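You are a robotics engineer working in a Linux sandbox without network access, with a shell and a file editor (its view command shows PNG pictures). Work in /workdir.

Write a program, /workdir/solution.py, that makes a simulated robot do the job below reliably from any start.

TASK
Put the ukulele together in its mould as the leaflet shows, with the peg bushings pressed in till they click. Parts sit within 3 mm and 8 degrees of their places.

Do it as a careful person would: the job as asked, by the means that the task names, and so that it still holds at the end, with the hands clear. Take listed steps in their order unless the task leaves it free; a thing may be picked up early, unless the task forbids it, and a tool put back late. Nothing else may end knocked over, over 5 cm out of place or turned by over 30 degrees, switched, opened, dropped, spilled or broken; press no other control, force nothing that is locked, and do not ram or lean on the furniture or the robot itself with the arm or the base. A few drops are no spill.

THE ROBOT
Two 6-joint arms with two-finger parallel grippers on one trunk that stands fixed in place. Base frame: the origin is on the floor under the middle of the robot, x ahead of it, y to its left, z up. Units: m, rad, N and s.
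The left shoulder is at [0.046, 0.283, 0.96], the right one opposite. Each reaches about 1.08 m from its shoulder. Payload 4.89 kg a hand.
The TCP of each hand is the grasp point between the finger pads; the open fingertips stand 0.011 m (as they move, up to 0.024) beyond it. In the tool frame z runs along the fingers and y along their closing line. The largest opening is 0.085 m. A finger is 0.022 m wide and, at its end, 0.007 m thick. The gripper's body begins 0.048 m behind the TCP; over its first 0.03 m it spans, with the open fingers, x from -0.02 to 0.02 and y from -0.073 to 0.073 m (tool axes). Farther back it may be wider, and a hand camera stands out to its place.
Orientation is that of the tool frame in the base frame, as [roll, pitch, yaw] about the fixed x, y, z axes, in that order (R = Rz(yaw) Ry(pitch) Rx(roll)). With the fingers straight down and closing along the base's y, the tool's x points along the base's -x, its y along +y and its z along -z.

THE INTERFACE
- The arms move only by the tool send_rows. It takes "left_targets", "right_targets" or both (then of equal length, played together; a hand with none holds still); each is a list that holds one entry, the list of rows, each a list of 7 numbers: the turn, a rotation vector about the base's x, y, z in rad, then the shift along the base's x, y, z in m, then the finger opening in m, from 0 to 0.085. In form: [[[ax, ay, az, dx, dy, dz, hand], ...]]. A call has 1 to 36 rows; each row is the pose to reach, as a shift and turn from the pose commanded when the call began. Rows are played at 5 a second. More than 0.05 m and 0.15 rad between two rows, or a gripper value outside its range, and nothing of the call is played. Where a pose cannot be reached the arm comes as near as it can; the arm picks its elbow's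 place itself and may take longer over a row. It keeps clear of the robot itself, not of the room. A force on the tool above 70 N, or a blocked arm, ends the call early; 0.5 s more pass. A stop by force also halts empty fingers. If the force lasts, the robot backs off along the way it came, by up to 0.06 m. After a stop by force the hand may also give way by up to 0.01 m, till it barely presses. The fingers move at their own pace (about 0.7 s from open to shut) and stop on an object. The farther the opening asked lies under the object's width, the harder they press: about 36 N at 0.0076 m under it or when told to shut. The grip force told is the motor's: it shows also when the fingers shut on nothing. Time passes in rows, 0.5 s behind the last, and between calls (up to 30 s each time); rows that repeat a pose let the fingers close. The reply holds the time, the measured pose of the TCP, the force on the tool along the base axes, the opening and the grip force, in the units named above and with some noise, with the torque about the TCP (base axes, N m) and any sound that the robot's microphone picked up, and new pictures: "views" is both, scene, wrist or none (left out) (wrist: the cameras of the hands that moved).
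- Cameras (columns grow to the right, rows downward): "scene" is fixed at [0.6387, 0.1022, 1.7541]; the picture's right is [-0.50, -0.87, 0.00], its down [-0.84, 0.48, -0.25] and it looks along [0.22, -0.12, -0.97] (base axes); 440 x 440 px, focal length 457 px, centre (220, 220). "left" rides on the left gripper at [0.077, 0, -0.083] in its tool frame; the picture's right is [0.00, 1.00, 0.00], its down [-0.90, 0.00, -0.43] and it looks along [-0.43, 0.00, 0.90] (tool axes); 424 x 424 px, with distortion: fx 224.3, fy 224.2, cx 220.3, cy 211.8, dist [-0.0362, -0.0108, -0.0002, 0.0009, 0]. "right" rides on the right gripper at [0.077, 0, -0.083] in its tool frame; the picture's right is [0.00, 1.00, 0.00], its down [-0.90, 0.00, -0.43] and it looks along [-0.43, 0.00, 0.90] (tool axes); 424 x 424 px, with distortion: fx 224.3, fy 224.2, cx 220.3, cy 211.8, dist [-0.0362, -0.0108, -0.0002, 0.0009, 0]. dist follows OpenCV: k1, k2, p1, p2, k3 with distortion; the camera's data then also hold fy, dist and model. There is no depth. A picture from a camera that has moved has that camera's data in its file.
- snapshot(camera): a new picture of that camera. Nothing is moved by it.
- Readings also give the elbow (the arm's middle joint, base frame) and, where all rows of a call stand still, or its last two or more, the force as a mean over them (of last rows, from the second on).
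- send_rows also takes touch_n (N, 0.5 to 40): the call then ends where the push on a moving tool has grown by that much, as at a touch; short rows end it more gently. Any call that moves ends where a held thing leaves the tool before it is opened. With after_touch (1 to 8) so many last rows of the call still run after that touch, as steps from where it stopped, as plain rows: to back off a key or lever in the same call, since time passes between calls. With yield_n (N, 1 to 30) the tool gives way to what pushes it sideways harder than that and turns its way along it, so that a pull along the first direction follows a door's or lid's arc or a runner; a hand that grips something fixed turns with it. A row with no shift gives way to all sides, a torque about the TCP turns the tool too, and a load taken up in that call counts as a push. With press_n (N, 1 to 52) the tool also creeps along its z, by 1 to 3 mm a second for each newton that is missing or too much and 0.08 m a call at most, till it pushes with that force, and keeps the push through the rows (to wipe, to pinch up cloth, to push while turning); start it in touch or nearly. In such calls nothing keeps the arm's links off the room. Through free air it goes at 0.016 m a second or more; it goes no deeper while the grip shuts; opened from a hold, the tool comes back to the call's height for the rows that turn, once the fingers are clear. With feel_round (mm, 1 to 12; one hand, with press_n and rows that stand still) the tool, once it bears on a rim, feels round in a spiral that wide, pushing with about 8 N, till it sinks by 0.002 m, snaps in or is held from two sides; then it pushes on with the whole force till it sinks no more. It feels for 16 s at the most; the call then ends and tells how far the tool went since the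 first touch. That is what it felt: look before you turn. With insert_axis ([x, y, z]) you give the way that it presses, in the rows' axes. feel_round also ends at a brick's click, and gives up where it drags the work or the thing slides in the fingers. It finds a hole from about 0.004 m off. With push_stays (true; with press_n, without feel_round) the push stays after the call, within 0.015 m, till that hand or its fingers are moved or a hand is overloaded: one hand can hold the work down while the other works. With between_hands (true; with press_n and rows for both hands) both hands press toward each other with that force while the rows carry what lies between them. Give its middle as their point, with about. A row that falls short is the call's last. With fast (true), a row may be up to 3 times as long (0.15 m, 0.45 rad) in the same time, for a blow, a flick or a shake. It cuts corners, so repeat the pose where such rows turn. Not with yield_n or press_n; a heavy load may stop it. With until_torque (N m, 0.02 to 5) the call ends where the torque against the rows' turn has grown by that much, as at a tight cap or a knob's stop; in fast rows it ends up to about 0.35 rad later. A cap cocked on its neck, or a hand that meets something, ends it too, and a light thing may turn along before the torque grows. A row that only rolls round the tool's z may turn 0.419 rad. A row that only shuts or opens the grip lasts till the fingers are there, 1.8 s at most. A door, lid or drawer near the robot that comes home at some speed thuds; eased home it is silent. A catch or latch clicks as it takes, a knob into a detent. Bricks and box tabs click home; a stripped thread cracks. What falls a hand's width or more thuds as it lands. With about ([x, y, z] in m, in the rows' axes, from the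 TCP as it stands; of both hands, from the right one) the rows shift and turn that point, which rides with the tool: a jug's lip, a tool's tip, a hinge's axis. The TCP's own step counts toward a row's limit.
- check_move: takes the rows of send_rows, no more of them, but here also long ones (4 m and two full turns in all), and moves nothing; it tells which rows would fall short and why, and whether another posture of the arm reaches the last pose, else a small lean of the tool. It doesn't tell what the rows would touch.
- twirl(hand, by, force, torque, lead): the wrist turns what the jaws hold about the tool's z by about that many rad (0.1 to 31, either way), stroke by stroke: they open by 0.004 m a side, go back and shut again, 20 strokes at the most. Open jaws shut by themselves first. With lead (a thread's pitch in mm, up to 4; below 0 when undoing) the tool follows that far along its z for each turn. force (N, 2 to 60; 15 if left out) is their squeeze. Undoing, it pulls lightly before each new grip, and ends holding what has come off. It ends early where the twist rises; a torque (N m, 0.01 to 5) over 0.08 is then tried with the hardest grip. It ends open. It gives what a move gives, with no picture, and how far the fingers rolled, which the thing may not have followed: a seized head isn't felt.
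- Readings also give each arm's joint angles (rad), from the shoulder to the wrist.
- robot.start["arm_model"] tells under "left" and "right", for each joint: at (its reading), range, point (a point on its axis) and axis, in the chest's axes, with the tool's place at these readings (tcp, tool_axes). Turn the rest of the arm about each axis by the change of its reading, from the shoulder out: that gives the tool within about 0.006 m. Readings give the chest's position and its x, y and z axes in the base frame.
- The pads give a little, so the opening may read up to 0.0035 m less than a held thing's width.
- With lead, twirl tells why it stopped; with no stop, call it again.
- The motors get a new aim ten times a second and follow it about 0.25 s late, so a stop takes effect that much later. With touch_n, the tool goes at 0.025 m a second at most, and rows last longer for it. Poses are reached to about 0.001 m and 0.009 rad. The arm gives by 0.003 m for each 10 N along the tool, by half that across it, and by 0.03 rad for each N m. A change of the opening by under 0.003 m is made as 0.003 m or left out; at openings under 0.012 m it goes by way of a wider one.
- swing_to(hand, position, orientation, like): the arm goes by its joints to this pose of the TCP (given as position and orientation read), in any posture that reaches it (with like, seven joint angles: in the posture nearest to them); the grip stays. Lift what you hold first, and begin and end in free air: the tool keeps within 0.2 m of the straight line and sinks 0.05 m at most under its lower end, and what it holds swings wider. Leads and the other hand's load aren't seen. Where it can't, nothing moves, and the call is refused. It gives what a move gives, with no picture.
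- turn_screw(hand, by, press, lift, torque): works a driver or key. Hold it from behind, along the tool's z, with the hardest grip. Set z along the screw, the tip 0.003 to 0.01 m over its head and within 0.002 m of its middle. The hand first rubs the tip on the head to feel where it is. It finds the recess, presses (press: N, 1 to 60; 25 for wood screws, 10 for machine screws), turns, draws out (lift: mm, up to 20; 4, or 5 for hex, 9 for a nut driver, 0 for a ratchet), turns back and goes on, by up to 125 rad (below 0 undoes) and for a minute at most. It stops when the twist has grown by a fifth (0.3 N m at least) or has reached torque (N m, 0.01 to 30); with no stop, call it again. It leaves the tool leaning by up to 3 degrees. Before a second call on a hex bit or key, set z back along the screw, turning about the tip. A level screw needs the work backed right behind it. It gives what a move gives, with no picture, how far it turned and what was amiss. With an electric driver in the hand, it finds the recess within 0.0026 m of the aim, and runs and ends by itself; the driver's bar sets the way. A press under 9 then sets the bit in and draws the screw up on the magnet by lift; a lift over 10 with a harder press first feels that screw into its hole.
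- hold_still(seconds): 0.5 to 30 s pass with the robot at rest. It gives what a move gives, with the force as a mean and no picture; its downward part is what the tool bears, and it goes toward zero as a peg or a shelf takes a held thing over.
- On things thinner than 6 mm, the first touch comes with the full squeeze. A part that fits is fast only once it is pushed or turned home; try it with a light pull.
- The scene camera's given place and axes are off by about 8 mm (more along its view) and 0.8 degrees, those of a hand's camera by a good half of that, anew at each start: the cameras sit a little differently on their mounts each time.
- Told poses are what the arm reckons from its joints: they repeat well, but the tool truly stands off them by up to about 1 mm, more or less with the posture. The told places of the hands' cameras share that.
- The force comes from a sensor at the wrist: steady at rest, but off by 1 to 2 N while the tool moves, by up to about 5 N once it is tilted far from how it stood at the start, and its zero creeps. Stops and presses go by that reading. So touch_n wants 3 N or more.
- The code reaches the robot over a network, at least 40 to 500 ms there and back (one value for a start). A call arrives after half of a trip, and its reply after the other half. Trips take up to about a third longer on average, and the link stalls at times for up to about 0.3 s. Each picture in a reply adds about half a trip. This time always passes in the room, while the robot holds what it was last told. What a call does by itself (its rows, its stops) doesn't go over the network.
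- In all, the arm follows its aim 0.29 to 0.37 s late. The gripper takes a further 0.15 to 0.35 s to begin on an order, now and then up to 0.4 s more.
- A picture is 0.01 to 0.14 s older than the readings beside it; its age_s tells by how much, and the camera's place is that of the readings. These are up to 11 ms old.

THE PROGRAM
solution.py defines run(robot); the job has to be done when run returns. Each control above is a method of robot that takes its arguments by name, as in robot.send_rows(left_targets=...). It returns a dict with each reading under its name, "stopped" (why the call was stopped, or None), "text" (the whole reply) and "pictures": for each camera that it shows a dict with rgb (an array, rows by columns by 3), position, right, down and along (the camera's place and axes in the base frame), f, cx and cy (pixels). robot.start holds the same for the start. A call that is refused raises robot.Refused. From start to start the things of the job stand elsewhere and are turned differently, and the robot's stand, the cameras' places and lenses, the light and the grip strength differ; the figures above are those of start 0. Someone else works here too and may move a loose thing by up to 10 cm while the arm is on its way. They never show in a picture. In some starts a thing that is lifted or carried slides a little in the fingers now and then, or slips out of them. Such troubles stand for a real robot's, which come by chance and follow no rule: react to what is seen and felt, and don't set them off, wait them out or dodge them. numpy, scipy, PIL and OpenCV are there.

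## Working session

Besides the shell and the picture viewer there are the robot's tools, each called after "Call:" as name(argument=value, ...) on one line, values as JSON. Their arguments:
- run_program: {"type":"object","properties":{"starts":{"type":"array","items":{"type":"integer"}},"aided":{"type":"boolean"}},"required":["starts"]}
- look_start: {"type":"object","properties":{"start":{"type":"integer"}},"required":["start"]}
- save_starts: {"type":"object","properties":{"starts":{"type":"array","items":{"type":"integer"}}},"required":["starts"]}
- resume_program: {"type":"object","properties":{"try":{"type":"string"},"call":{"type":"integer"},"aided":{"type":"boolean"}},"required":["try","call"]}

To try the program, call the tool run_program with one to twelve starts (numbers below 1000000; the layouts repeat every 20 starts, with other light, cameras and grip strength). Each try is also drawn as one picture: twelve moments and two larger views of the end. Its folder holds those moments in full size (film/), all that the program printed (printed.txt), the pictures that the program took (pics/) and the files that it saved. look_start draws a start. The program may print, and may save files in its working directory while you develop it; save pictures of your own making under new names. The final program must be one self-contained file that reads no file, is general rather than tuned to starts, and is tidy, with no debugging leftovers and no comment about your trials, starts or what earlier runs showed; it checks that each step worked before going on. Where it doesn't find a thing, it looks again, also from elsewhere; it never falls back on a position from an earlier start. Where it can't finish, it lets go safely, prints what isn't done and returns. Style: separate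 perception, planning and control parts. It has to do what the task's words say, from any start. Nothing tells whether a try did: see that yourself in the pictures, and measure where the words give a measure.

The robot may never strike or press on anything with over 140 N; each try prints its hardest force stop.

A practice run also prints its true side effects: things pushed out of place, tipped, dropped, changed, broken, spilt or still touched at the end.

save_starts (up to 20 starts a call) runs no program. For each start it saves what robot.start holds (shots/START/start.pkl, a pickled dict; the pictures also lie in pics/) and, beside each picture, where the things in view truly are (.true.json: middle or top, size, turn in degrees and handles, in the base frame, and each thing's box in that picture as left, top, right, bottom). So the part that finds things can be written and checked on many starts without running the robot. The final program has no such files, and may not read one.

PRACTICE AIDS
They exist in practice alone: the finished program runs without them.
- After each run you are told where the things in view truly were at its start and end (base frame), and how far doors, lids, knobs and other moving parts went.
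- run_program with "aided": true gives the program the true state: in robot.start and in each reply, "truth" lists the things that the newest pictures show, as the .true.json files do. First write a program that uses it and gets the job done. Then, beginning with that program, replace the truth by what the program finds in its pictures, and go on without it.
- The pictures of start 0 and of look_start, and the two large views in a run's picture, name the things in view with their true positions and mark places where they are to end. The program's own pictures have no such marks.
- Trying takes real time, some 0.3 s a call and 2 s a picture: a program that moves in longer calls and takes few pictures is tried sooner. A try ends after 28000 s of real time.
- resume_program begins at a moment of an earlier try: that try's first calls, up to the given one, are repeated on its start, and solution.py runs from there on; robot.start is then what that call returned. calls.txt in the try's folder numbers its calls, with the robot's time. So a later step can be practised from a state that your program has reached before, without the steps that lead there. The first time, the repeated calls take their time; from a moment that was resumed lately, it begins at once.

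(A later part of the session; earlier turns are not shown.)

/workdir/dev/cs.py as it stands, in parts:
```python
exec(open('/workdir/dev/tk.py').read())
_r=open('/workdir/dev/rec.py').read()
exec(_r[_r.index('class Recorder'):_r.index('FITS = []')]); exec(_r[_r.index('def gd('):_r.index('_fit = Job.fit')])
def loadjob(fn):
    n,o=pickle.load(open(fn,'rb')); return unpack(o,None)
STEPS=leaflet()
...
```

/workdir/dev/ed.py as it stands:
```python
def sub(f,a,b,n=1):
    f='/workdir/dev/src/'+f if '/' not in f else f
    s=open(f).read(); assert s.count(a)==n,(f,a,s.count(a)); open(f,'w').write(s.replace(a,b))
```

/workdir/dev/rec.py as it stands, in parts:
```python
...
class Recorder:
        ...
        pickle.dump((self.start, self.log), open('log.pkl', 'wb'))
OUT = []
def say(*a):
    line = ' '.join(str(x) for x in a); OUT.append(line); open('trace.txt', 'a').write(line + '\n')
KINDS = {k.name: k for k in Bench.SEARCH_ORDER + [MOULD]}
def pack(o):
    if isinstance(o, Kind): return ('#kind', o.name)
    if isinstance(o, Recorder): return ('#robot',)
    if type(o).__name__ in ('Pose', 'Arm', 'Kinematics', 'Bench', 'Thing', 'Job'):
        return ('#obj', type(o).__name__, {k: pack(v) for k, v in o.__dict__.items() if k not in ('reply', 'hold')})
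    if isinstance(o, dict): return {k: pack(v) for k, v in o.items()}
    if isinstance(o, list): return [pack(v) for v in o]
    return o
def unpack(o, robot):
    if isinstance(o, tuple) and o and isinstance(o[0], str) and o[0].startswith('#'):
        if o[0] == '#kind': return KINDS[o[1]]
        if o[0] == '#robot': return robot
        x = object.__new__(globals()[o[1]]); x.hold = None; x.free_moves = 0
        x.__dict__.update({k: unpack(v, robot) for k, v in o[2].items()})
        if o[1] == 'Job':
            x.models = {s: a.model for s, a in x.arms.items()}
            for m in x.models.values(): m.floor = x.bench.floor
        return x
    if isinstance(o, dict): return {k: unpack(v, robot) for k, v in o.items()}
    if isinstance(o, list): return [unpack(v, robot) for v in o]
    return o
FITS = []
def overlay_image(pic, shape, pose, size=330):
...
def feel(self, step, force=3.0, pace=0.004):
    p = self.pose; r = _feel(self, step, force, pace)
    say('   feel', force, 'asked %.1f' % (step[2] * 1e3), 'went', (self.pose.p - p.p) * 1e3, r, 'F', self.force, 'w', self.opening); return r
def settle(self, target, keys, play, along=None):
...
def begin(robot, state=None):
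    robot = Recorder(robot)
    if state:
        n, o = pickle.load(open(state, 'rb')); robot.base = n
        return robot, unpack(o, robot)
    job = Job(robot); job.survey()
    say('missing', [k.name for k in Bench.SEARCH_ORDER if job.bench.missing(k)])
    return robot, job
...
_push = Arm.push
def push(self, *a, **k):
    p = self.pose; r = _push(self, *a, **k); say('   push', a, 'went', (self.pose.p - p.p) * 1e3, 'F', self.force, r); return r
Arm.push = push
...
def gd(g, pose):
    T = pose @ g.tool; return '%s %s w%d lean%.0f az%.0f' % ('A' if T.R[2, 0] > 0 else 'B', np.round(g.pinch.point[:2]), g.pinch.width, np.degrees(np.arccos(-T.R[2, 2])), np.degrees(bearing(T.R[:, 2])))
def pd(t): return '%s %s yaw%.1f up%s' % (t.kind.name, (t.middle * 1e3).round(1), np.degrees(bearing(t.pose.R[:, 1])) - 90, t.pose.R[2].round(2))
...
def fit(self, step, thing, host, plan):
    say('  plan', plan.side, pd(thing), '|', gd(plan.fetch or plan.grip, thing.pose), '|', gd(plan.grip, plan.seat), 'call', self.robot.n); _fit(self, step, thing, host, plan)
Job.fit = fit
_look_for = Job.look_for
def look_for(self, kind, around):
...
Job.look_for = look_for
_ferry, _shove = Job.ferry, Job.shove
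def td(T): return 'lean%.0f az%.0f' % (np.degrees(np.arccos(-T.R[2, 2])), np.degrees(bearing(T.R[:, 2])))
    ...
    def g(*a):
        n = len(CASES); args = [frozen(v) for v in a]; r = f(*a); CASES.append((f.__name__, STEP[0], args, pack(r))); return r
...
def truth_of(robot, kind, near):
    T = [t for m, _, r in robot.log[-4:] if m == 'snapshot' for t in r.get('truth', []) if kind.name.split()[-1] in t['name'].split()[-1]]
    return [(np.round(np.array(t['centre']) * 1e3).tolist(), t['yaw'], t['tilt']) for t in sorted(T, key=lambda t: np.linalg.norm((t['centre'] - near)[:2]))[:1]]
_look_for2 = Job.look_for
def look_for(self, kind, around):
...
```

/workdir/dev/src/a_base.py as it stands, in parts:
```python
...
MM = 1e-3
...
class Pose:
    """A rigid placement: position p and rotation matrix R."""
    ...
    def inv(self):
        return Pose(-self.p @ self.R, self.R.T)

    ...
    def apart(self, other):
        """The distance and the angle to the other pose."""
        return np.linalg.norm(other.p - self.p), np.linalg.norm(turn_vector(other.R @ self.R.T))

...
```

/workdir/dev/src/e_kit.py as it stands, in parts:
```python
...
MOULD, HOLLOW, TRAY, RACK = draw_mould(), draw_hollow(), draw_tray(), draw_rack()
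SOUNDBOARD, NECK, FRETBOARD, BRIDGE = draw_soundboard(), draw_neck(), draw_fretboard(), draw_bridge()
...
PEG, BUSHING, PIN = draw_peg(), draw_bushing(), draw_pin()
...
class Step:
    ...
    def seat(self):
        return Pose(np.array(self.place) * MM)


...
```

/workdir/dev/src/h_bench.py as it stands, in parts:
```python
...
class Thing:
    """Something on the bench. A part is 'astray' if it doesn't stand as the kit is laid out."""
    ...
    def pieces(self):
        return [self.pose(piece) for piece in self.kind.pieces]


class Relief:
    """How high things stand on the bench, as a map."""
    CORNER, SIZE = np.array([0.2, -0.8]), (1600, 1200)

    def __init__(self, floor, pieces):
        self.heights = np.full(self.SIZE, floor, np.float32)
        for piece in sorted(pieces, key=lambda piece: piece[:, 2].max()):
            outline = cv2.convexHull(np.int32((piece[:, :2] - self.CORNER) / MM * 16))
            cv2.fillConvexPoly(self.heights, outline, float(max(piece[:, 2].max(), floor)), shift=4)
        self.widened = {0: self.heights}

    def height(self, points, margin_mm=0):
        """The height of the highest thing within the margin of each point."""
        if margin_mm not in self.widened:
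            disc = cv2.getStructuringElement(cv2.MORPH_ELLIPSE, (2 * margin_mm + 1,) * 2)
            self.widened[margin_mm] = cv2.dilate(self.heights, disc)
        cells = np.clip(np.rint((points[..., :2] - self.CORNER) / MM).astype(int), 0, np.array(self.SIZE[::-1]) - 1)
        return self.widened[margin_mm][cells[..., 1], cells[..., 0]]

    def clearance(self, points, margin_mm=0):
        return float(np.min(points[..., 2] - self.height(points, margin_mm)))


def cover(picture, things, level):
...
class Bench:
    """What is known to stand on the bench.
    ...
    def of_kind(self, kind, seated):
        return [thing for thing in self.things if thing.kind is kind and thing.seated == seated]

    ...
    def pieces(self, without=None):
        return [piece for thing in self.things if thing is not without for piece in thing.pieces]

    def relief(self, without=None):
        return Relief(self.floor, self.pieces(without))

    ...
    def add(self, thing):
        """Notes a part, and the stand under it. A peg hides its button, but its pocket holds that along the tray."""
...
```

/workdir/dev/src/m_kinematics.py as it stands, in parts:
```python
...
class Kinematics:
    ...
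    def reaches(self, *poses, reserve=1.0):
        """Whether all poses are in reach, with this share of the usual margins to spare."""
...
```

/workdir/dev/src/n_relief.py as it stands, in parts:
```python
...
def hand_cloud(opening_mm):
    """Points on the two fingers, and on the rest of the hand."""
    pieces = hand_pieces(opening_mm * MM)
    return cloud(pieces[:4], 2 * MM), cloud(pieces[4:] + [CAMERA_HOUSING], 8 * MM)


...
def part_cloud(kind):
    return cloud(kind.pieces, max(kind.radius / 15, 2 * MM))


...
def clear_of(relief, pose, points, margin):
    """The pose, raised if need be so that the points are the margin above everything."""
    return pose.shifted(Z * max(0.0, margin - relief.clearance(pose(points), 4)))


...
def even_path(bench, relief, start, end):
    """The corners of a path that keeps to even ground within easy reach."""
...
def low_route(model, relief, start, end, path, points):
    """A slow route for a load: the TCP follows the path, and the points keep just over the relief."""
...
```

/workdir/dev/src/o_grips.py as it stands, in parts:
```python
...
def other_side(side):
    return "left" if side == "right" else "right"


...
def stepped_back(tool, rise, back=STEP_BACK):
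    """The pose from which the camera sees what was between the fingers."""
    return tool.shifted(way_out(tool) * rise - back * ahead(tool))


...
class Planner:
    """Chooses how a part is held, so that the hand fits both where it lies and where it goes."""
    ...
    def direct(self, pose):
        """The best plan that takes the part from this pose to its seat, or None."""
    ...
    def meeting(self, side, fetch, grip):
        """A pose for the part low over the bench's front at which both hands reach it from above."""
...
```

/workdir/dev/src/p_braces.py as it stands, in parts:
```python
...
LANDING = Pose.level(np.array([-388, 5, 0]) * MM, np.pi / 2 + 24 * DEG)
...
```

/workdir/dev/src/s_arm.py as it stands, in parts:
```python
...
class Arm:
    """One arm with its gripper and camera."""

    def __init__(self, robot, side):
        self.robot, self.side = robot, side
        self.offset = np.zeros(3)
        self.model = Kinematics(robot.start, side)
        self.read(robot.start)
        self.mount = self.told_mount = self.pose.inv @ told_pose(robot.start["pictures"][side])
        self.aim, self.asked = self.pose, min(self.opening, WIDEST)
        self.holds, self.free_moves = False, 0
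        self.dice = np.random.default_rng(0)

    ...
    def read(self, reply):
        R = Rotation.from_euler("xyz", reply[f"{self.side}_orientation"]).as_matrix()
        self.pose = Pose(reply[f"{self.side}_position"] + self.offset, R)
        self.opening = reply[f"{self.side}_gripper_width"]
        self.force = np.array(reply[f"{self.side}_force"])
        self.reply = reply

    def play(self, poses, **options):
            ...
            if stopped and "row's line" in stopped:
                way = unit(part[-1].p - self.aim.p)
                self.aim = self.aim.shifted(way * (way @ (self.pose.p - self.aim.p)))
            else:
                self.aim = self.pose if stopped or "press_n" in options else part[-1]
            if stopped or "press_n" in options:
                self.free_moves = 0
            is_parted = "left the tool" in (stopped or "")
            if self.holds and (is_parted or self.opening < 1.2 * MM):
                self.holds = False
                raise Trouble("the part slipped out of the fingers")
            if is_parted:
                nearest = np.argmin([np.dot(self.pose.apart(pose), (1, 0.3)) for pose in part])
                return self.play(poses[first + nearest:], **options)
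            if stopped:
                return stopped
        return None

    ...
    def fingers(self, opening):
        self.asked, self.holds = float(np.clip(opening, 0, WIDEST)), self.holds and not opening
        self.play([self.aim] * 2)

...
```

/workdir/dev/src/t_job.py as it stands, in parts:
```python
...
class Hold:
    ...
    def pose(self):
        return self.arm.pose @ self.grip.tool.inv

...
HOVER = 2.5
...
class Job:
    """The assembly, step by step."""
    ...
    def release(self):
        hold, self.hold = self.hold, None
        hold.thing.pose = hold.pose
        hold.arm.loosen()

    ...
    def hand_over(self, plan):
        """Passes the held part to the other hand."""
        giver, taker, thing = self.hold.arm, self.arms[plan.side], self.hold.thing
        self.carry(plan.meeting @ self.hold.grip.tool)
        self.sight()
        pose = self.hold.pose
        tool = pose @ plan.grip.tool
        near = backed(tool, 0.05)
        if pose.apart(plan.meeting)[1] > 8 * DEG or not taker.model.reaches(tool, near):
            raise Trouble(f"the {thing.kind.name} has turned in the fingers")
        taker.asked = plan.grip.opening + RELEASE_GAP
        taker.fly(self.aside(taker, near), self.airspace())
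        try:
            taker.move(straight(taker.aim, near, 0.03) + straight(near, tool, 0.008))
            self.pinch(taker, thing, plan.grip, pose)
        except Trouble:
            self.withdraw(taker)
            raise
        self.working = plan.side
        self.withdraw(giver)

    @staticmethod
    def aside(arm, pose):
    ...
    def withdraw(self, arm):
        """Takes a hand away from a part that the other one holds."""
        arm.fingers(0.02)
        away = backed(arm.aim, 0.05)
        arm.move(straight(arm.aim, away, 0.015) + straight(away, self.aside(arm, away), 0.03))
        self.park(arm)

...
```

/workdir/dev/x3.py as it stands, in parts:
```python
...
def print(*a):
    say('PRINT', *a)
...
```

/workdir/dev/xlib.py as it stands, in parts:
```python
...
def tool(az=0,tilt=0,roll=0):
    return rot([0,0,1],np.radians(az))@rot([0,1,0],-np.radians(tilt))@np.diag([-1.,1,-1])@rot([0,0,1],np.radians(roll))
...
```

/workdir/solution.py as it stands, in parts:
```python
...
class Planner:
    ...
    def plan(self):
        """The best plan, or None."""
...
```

```bash
cd /workdir/dev; python - <<'E'
from ed import sub
s=open('src/h_bench.py').read()
a=s.index('    CORNER, SIZE'); b=s.index('    def clearance')
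s=s[:a]+'''
    def __init__(self, floor, pieces):
        corners = np.concatenate(pieces)[:, :2]
        self.corner, self.size = corners.min(0) - 0.09, np.int32((np.ptp(corners, axis=0) + 0.18) / MM)
        self.heights = np.full(self.size[::-1], floor, np.float32)
        for piece in sorted(pieces, key=lambda piece: piece[:, 2].max()):
            outline = cv2.convexHull(np.int32((piece[:, :2] - self.corner) / MM * 16))
            cv2.fillConvexPoly(self.heights, outline, float(max(piece[:, 2].max(), floor)), shift=4)
        self.widened = {0: self.heights}

    def height(self, points, margin_mm=0):
        """The height of the highest thing within the margin of each point."""
        if margin_mm not in self.widened:
            form = cv2.MORPH_ELLIPSE if margin_mm <= 10 else cv2.MORPH_RECT
            self.widened[margin_mm] = cv2.dilate(self.heights, cv2.getStructuringElement(form, (2 * margin_mm + 1,) * 2))
        cells = np.clip(np.rint((points[..., :2] - self.corner) / MM).astype(int), 0, self.size - 1)
        return self.widened[margin_mm][cells[..., 1], cells[..., 0]]

'''+s[b:]
open('src/h_bench.py','w').write(s)
sub('s_arm.py','''        self.holds, self.free_moves = False, 0
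''','''        self.holds, self.held_at, self.free_moves = False, self.pose, 0
''')
sub('s_arm.py','''            if self.holds and (is_parted or self.opening < 1.2 * MM):
''','''            if is_parted or self.opening > 1.2 * MM:
                self.held_at = self.pose
            if self.holds and (is_parted or self.opening < 1.2 * MM):
''')
sub('s_arm.py','''    """One arm with its gripper and camera."""''','''    """One arm with its gripper and camera. If it 'holds' a part, 'held_at' is the pose at which it last had it."""''')
sub('t_job.py','hold.thing.pose = hold.pose\n','hold.thing.pose = hold.arm.held_at @ hold.grip.tool.inv\n')
sub('t_job.py','''        self.working = plan.side
        self.withdraw(giver)
''','''        self.working = plan.side
        self.withdraw(giver)
        taker.fingers(0)
''')
# dev wrappers
R='/workdir/dev/rec.py'
sub(R,"for k in Bench.SEARCH_ORDER + [MOULD]}","for k in Bench.SEARCH_ORDER + [MOULD, NECK.stand]}\nKINDS['riser'], KINDS['riser2'] = SOUNDBOARD.stand, FRETBOARD.stand")
sub(R,"return ('#kind', o.name)","return ('#kind', 'riser2' if o is FRETBOARD.stand else o.name)\n    if isinstance(o, Picture): return ('#album', {k: pack(v) for k, v in o.__dict__.items() if k not in ('log', 'rgb')}, o.rgb.astype(np.uint8))")
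sub(R,"if isinstance(o, dict): return {k: pack(v) for k, v in o.items()}","if isinstance(o, dict): return {pack(k): pack(v) for k, v in o.items()}")
sub(R,"        if o[0] == '#robot': return robot\n","""        if o[0] == '#robot': return robot
        if o[0] == '#album':
            x = object.__new__(Picture); x.__dict__.update(unpack(o[1], robot)); x.rgb = np.float32(o[2]); x.log = np.log(cv2.GaussianBlur(x.rgb, (0, 0), 0.6) + 12); return x
""")
sub(R,"x.hold = None; x.free_moves = 0","x.hold = None; x.free_moves = 0; x.holds = x.astray = False")
sub(R,"""        if o[1] == 'Job':
""","""        if o[1] == 'Bench' and not hasattr(x, 'homes'):
            old = x.things; x.__init__(x.mould); x.things = []
            for t in old: x.add(t) if not t.seated else x.things.append(t)
        if o[1] == 'Job':
""")
sub(R,"if isinstance(o, dict): return {k: unpack(v, robot) for k, v in o.items()}","if isinstance(o, dict): return {unpack(k, robot): unpack(v, robot) for k, v in o.items()}")
s=open(R).read()
a=s.index('_look_for = Job.look_for'); b=s.index('_ferry, _shove')
s=s[:a]+s[b:]
a=s.index('_look_for2 =')
s=s[:a]+'''_rediscover = rediscover
def rediscover(pictures, kind, bench, around, seat, reach):
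    t0 = time.process_time(); r = _rediscover(pictures, kind, bench, around, seat, reach); del DEBUG[:]
    say('   found %.2f' % r[0], r[1] and pd(r[1]), r[1] and r[1].astray, 'TRUTH', truth_of(ROBOT[0], kind, r[1].middle if r[1] else around), 'around', around * 1e3, 'cpu %.0f' % (time.process_time() - t0), 'call', ROBOT[0].n)
    if r[1]:
        im = overlay_image(pictures[0], r[1].shape, r[1].pose); ImageDraw.Draw(im).text((2, 2), 'found %.2f' % r[0], fill='yellow'); FITS.append(im)
    return r
_pinch = Job.pinch
def pinch(self, arm, *a):
    _pinch(self, arm, *a); self.robot.pinched = (self.robot.t, arm.pose.p)
Job.pinch = pinch
_let_go = Job.let_go
def let_go(self, planner):
    t, p = self.robot.__dict__.get('pinched', (0, 0)); arm = self.arms[self.working]
    if self.hold and not self.hold.arm.holds: say('  SLIP', planner.kind.name, 'after %.1f s' % (self.robot.t - t), (arm.held_at.p - p) * 1e3, 'call', self.robot.n)
    return _let_go(self, planner)
Job.let_go = let_go
_detour = Planner.detour
def detour(self):
    t0 = time.process_time(); plan = _detour(self)
    say('  detour', pd(self.thing), plan and (plan.side, gd(plan.grip, self.thing.pose), gd(plan.grip, plan.goal), pd(Thing(self.kind, plan.goal))), 'cpu %.0f' % (time.process_time() - t0)); return plan
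Planner.detour = detour
_rock = Job.rock_in
def rock_in(self, step, seat):
    r = _rock(self, step, seat); say('   rock', r, seat.inv(self.hold.pose.p) * 1e3); return r
Job.rock_in = rock_in
_press_home = Job.press_home
def press_home(self, arm, seat):
    ROBOT[1:] = [seat]
    try: _press_home(self, arm, seat)
    finally: del ROBOT[1:]
Job.press_home = press_home
'''
s=s.replace("'F', self.force, 'w', self.opening); return r","'F', self.force, 'w', self.opening, *['h %.2f' % (1e3 * (self.pose(hand_cloud(8)[0])[:, 2].min() - s(BUSHING.corners)[:, 2].max())) for s in ROBOT[1:]]); return r")
s=s.replace("    robot = Recorder(robot)\n","    robot = ROBOT[0] = Recorder(robot)\n").replace("OUT = []","OUT = []; ROBOT = [None]")
s=s.replace("gd(plan.grip, plan.seat)","gd(plan.grip, plan.goal)")
s=s.replace("_push(self, *a, **k); say('   push', a,","_push(self, *a, **k); say('   push', a[:2],")
s=s.replace("np.round(g.pinch.point[:2]), g.pinch.width,","np.round(g.tool.inv(g.point)[0] * 1e3) if g.cost else np.round(g.pinch.point[:2]), g.pinch.width,")
s=s.replace("robot.log[-4:] if m ==","robot.log[-6:] if m ==")
open(R,'w').write(s)
E
cat > p1.py <<'E'
# nominal plans and low routes on a logged state
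exec(open('/workdir/dev/cs.py').read())
import time
def route_report(job,side,thing,grip,start,end):
    b=job.bench; relief=Relief(b.floor,b.pieces(without=thing)+[b.mould(p) for p in b.CLUTTER]); m=job.models[side]
    path=np.array([start.p,end.p]) if thing.kind.stand else even_path(b,relief,start.p,end.p)
    load=grip.tool.inv(part_cloud(thing.kind)); bulk=np.concatenate([*hand_cloud(round(grip.pinch.width)),load])
    R=low_route(m,relief,start,end,path,bulk); Q=[start]+R
    st=np.array([a.apart(c) for a,c in zip(Q,R)]); gaps=np.array([relief.clearance(p(load)) for p in R])
    return R,'rows %d step %.0f %.2f reach %s minclear %.1f gap med %.0f max %.0f'%(len(R),st[:,0].max()*1e3,st[:,1].max(),m.reaches(*R,reserve=.05),1e3*min(relief.clearance(p(bulk),3) for p in R[4:]),np.median(gaps)*1e3,gaps.max()*1e3)
def draw(job,routes,name='r'):
    r=Relief(job.bench.floor,job.bench.pieces()); im=cv2.applyColorMap(np.uint8(np.clip((r.heights-job.bench.floor)/.08,0,1)*255),cv2.COLORMAP_BONE)
    for k,R in enumerate(routes): cv2.polylines(im,[np.int32([(p.p[:2]-r.corner)/MM for p in R])],False,[(0,255,255),(255,0,255),(0,255,0),(0,128,255)][k%4],1)
    cv2.imwrite(f'/workdir/v/{name}.png',cv2.resize(im.transpose(1,0,2)[::-1,::-1],None,fx=1.3,fy=1.3))
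if __name__=='__main__':
    job=loadjob(sys.argv[1]); b=job.bench; routes=[]; job0=loadjob(sys.argv[1])
    for k,step in enumerate(STEPS):
        host,thing=b.of_kind(step.host,True)[0],b.of_kind(step.kind,False)[0]
        if step.kind in BRACES:
            half=step.kind.corners.max(0); thing.pose=b.mould@LANDING@Pose(half*(0,-1,0))
        t=time.time(); plan=Planner(b,job.models,thing,step,host.pose).direct(thing.pose); t=time.time()-t
        if not plan: print(k,None); thing.pose,thing.seated=host.pose@step.seat,True; continue
        start=thing.pose@plan.grip.tool
        if plan.fetch:
            R,txt=route_report(job,other_side(plan.side),thing,plan.fetch,thing.pose@plan.fetch.tool,plan.meeting@plan.fetch.tool); routes.append(R); print('   fetch',txt,plan.meeting.p); start=plan.meeting@plan.grip.tool
        load=np.concatenate([*hand_cloud(round(plan.grip.pinch.width)),plan.grip.tool.inv(part_cloud(thing.kind))])
        end=clear_of(b.relief(thing),stepped_back(plan.goal@plan.grip.tool,(step.entry+HOVER)*MM,step.views[0][0]*MM),load,.005)
        t1=time.time(); R,txt=route_report(job,plan.side,thing,plan.grip,start,end); routes.append(R)
        print(k,step.kind.name,plan.side,gd(plan.grip,plan.goal),'%.1fs %.1fs'%(t,time.time()-t1),txt)
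        thing.pose,thing.seated=plan.goal,True
    draw(job0,routes)
E
python p1.py /workdir/runs/039_start129/state00.pkl
```

```text
0 short brace left A [0 0] w7 lean30 az-0 0.5s 0.3s rows 65 step 10 0.10 reach True minclear 5.0 gap med 6 max 68
   fetch rows 37 step 10 0.02 reach True minclear 6.0 gap med 7 max 53 [0.75 0.19 0.76]
1 long brace right A [0 0] w7 lean38 az-0 1.9s 0.3s rows 60 step 10 0.10 reach True minclear 6.0 gap med 11 max 38
2 soundboard left A [34. 24.] w67 lean38 az-26 1.0s 0.2s rows 47 step 10 0.00 reach True minclear 5.0 gap med 8 max 45
3 tuning peg left A [0 0] w13 lean26 az-45 0.8s 0.2s rows 45 step 10 0.00 reach True minclear 5.0 gap med 6 max 55
4 tuning peg left A [0 0] w13 lean22 az-60 0.5s 0.2s rows 50 step 10 0.00 reach True minclear 5.0 gap med 6 max 58
5 tuning peg left A [0 0] w13 lean26 az-30 0.4s 0.2s rows 43 step 10 0.00 reach True minclear 5.0 gap med 6 max 58
6 tuning peg left A [0 0] w13 lean26 az-30 0.4s 0.2s rows 37 step 10 0.00 reach True minclear 5.0 gap med 6 max 56
7 neck left A [-115    0] w39 lean38 az-90 0.3s 0.1s rows 15 step 10 0.00 reach True minclear 6.0 gap med 23 max 42
8 peg bushing left A [0 0] w12 lean30 az-30 1.7s 0.5s rows 70 step 10 0.10 reach True minclear 6.0 gap med 15 max 66
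9 peg bushing left A [0 0] w12 lean26 az-30 0.5s 0.4s rows 59 step 10 0.01 reach True minclear 6.0 gap med 8 max 67
10 peg bushing left A [0 0] w12 lean26 az-30 0.4s 0.3s rows 69 step 10 0.01 reach True minclear 6.0 gap med 7 max 67
11 peg bushing left A [0 0] w12 lean26 az-30 0.4s 0.4s rows 70 step 10 0.01 reach True minclear 6.0 gap med 9 max 68
12 fretboard left A [0 0] w41 lean42 az-90 0.9s 0.2s rows 50 step 10 0.00 reach True minclear 5.0 gap med 16 max 68
13 bridge right A [0 0] w24 lean26 az-0 1.1s 0.2s rows 53 step 10 0.10 reach True minclear 6.0 gap med 6 max 59
14 nut left A [0 0] w4 lean26 az-0 0.5s 0.2s rows 56 step 10 0.10 reach True minclear 6.0 gap med 8 max 66
15 saddle right A [0 0] w3 lean26 az-0 0.4s 0.1s rows 21 step 10 0.10 reach True minclear 5.0 gap med 6 max 57
16 bridge pin right A [0 0] w7 lean26 az-30 0.8s 0.2s rows 41 step 10 0.02 reach True minclear 5.0 gap med 6 max 61
17 bridge pin right A [0 0] w7 lean26 az-30 0.4s 0.1s rows 29 step 10 0.01 reach True minclear 5.0 gap med 6 max 61
18 bridge pin right A [0 0] w7 lean26 az-30 0.6s 0.2s rows 36 step 10 0.02 reach True minclear 5.0 gap med 6 max 56
19 bridge pin right A [0 0] w7 lean26 az-15 0.6s 0.1s rows 29 step 10 0.00 reach True minclear 6.0 gap med 6 max 61
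```

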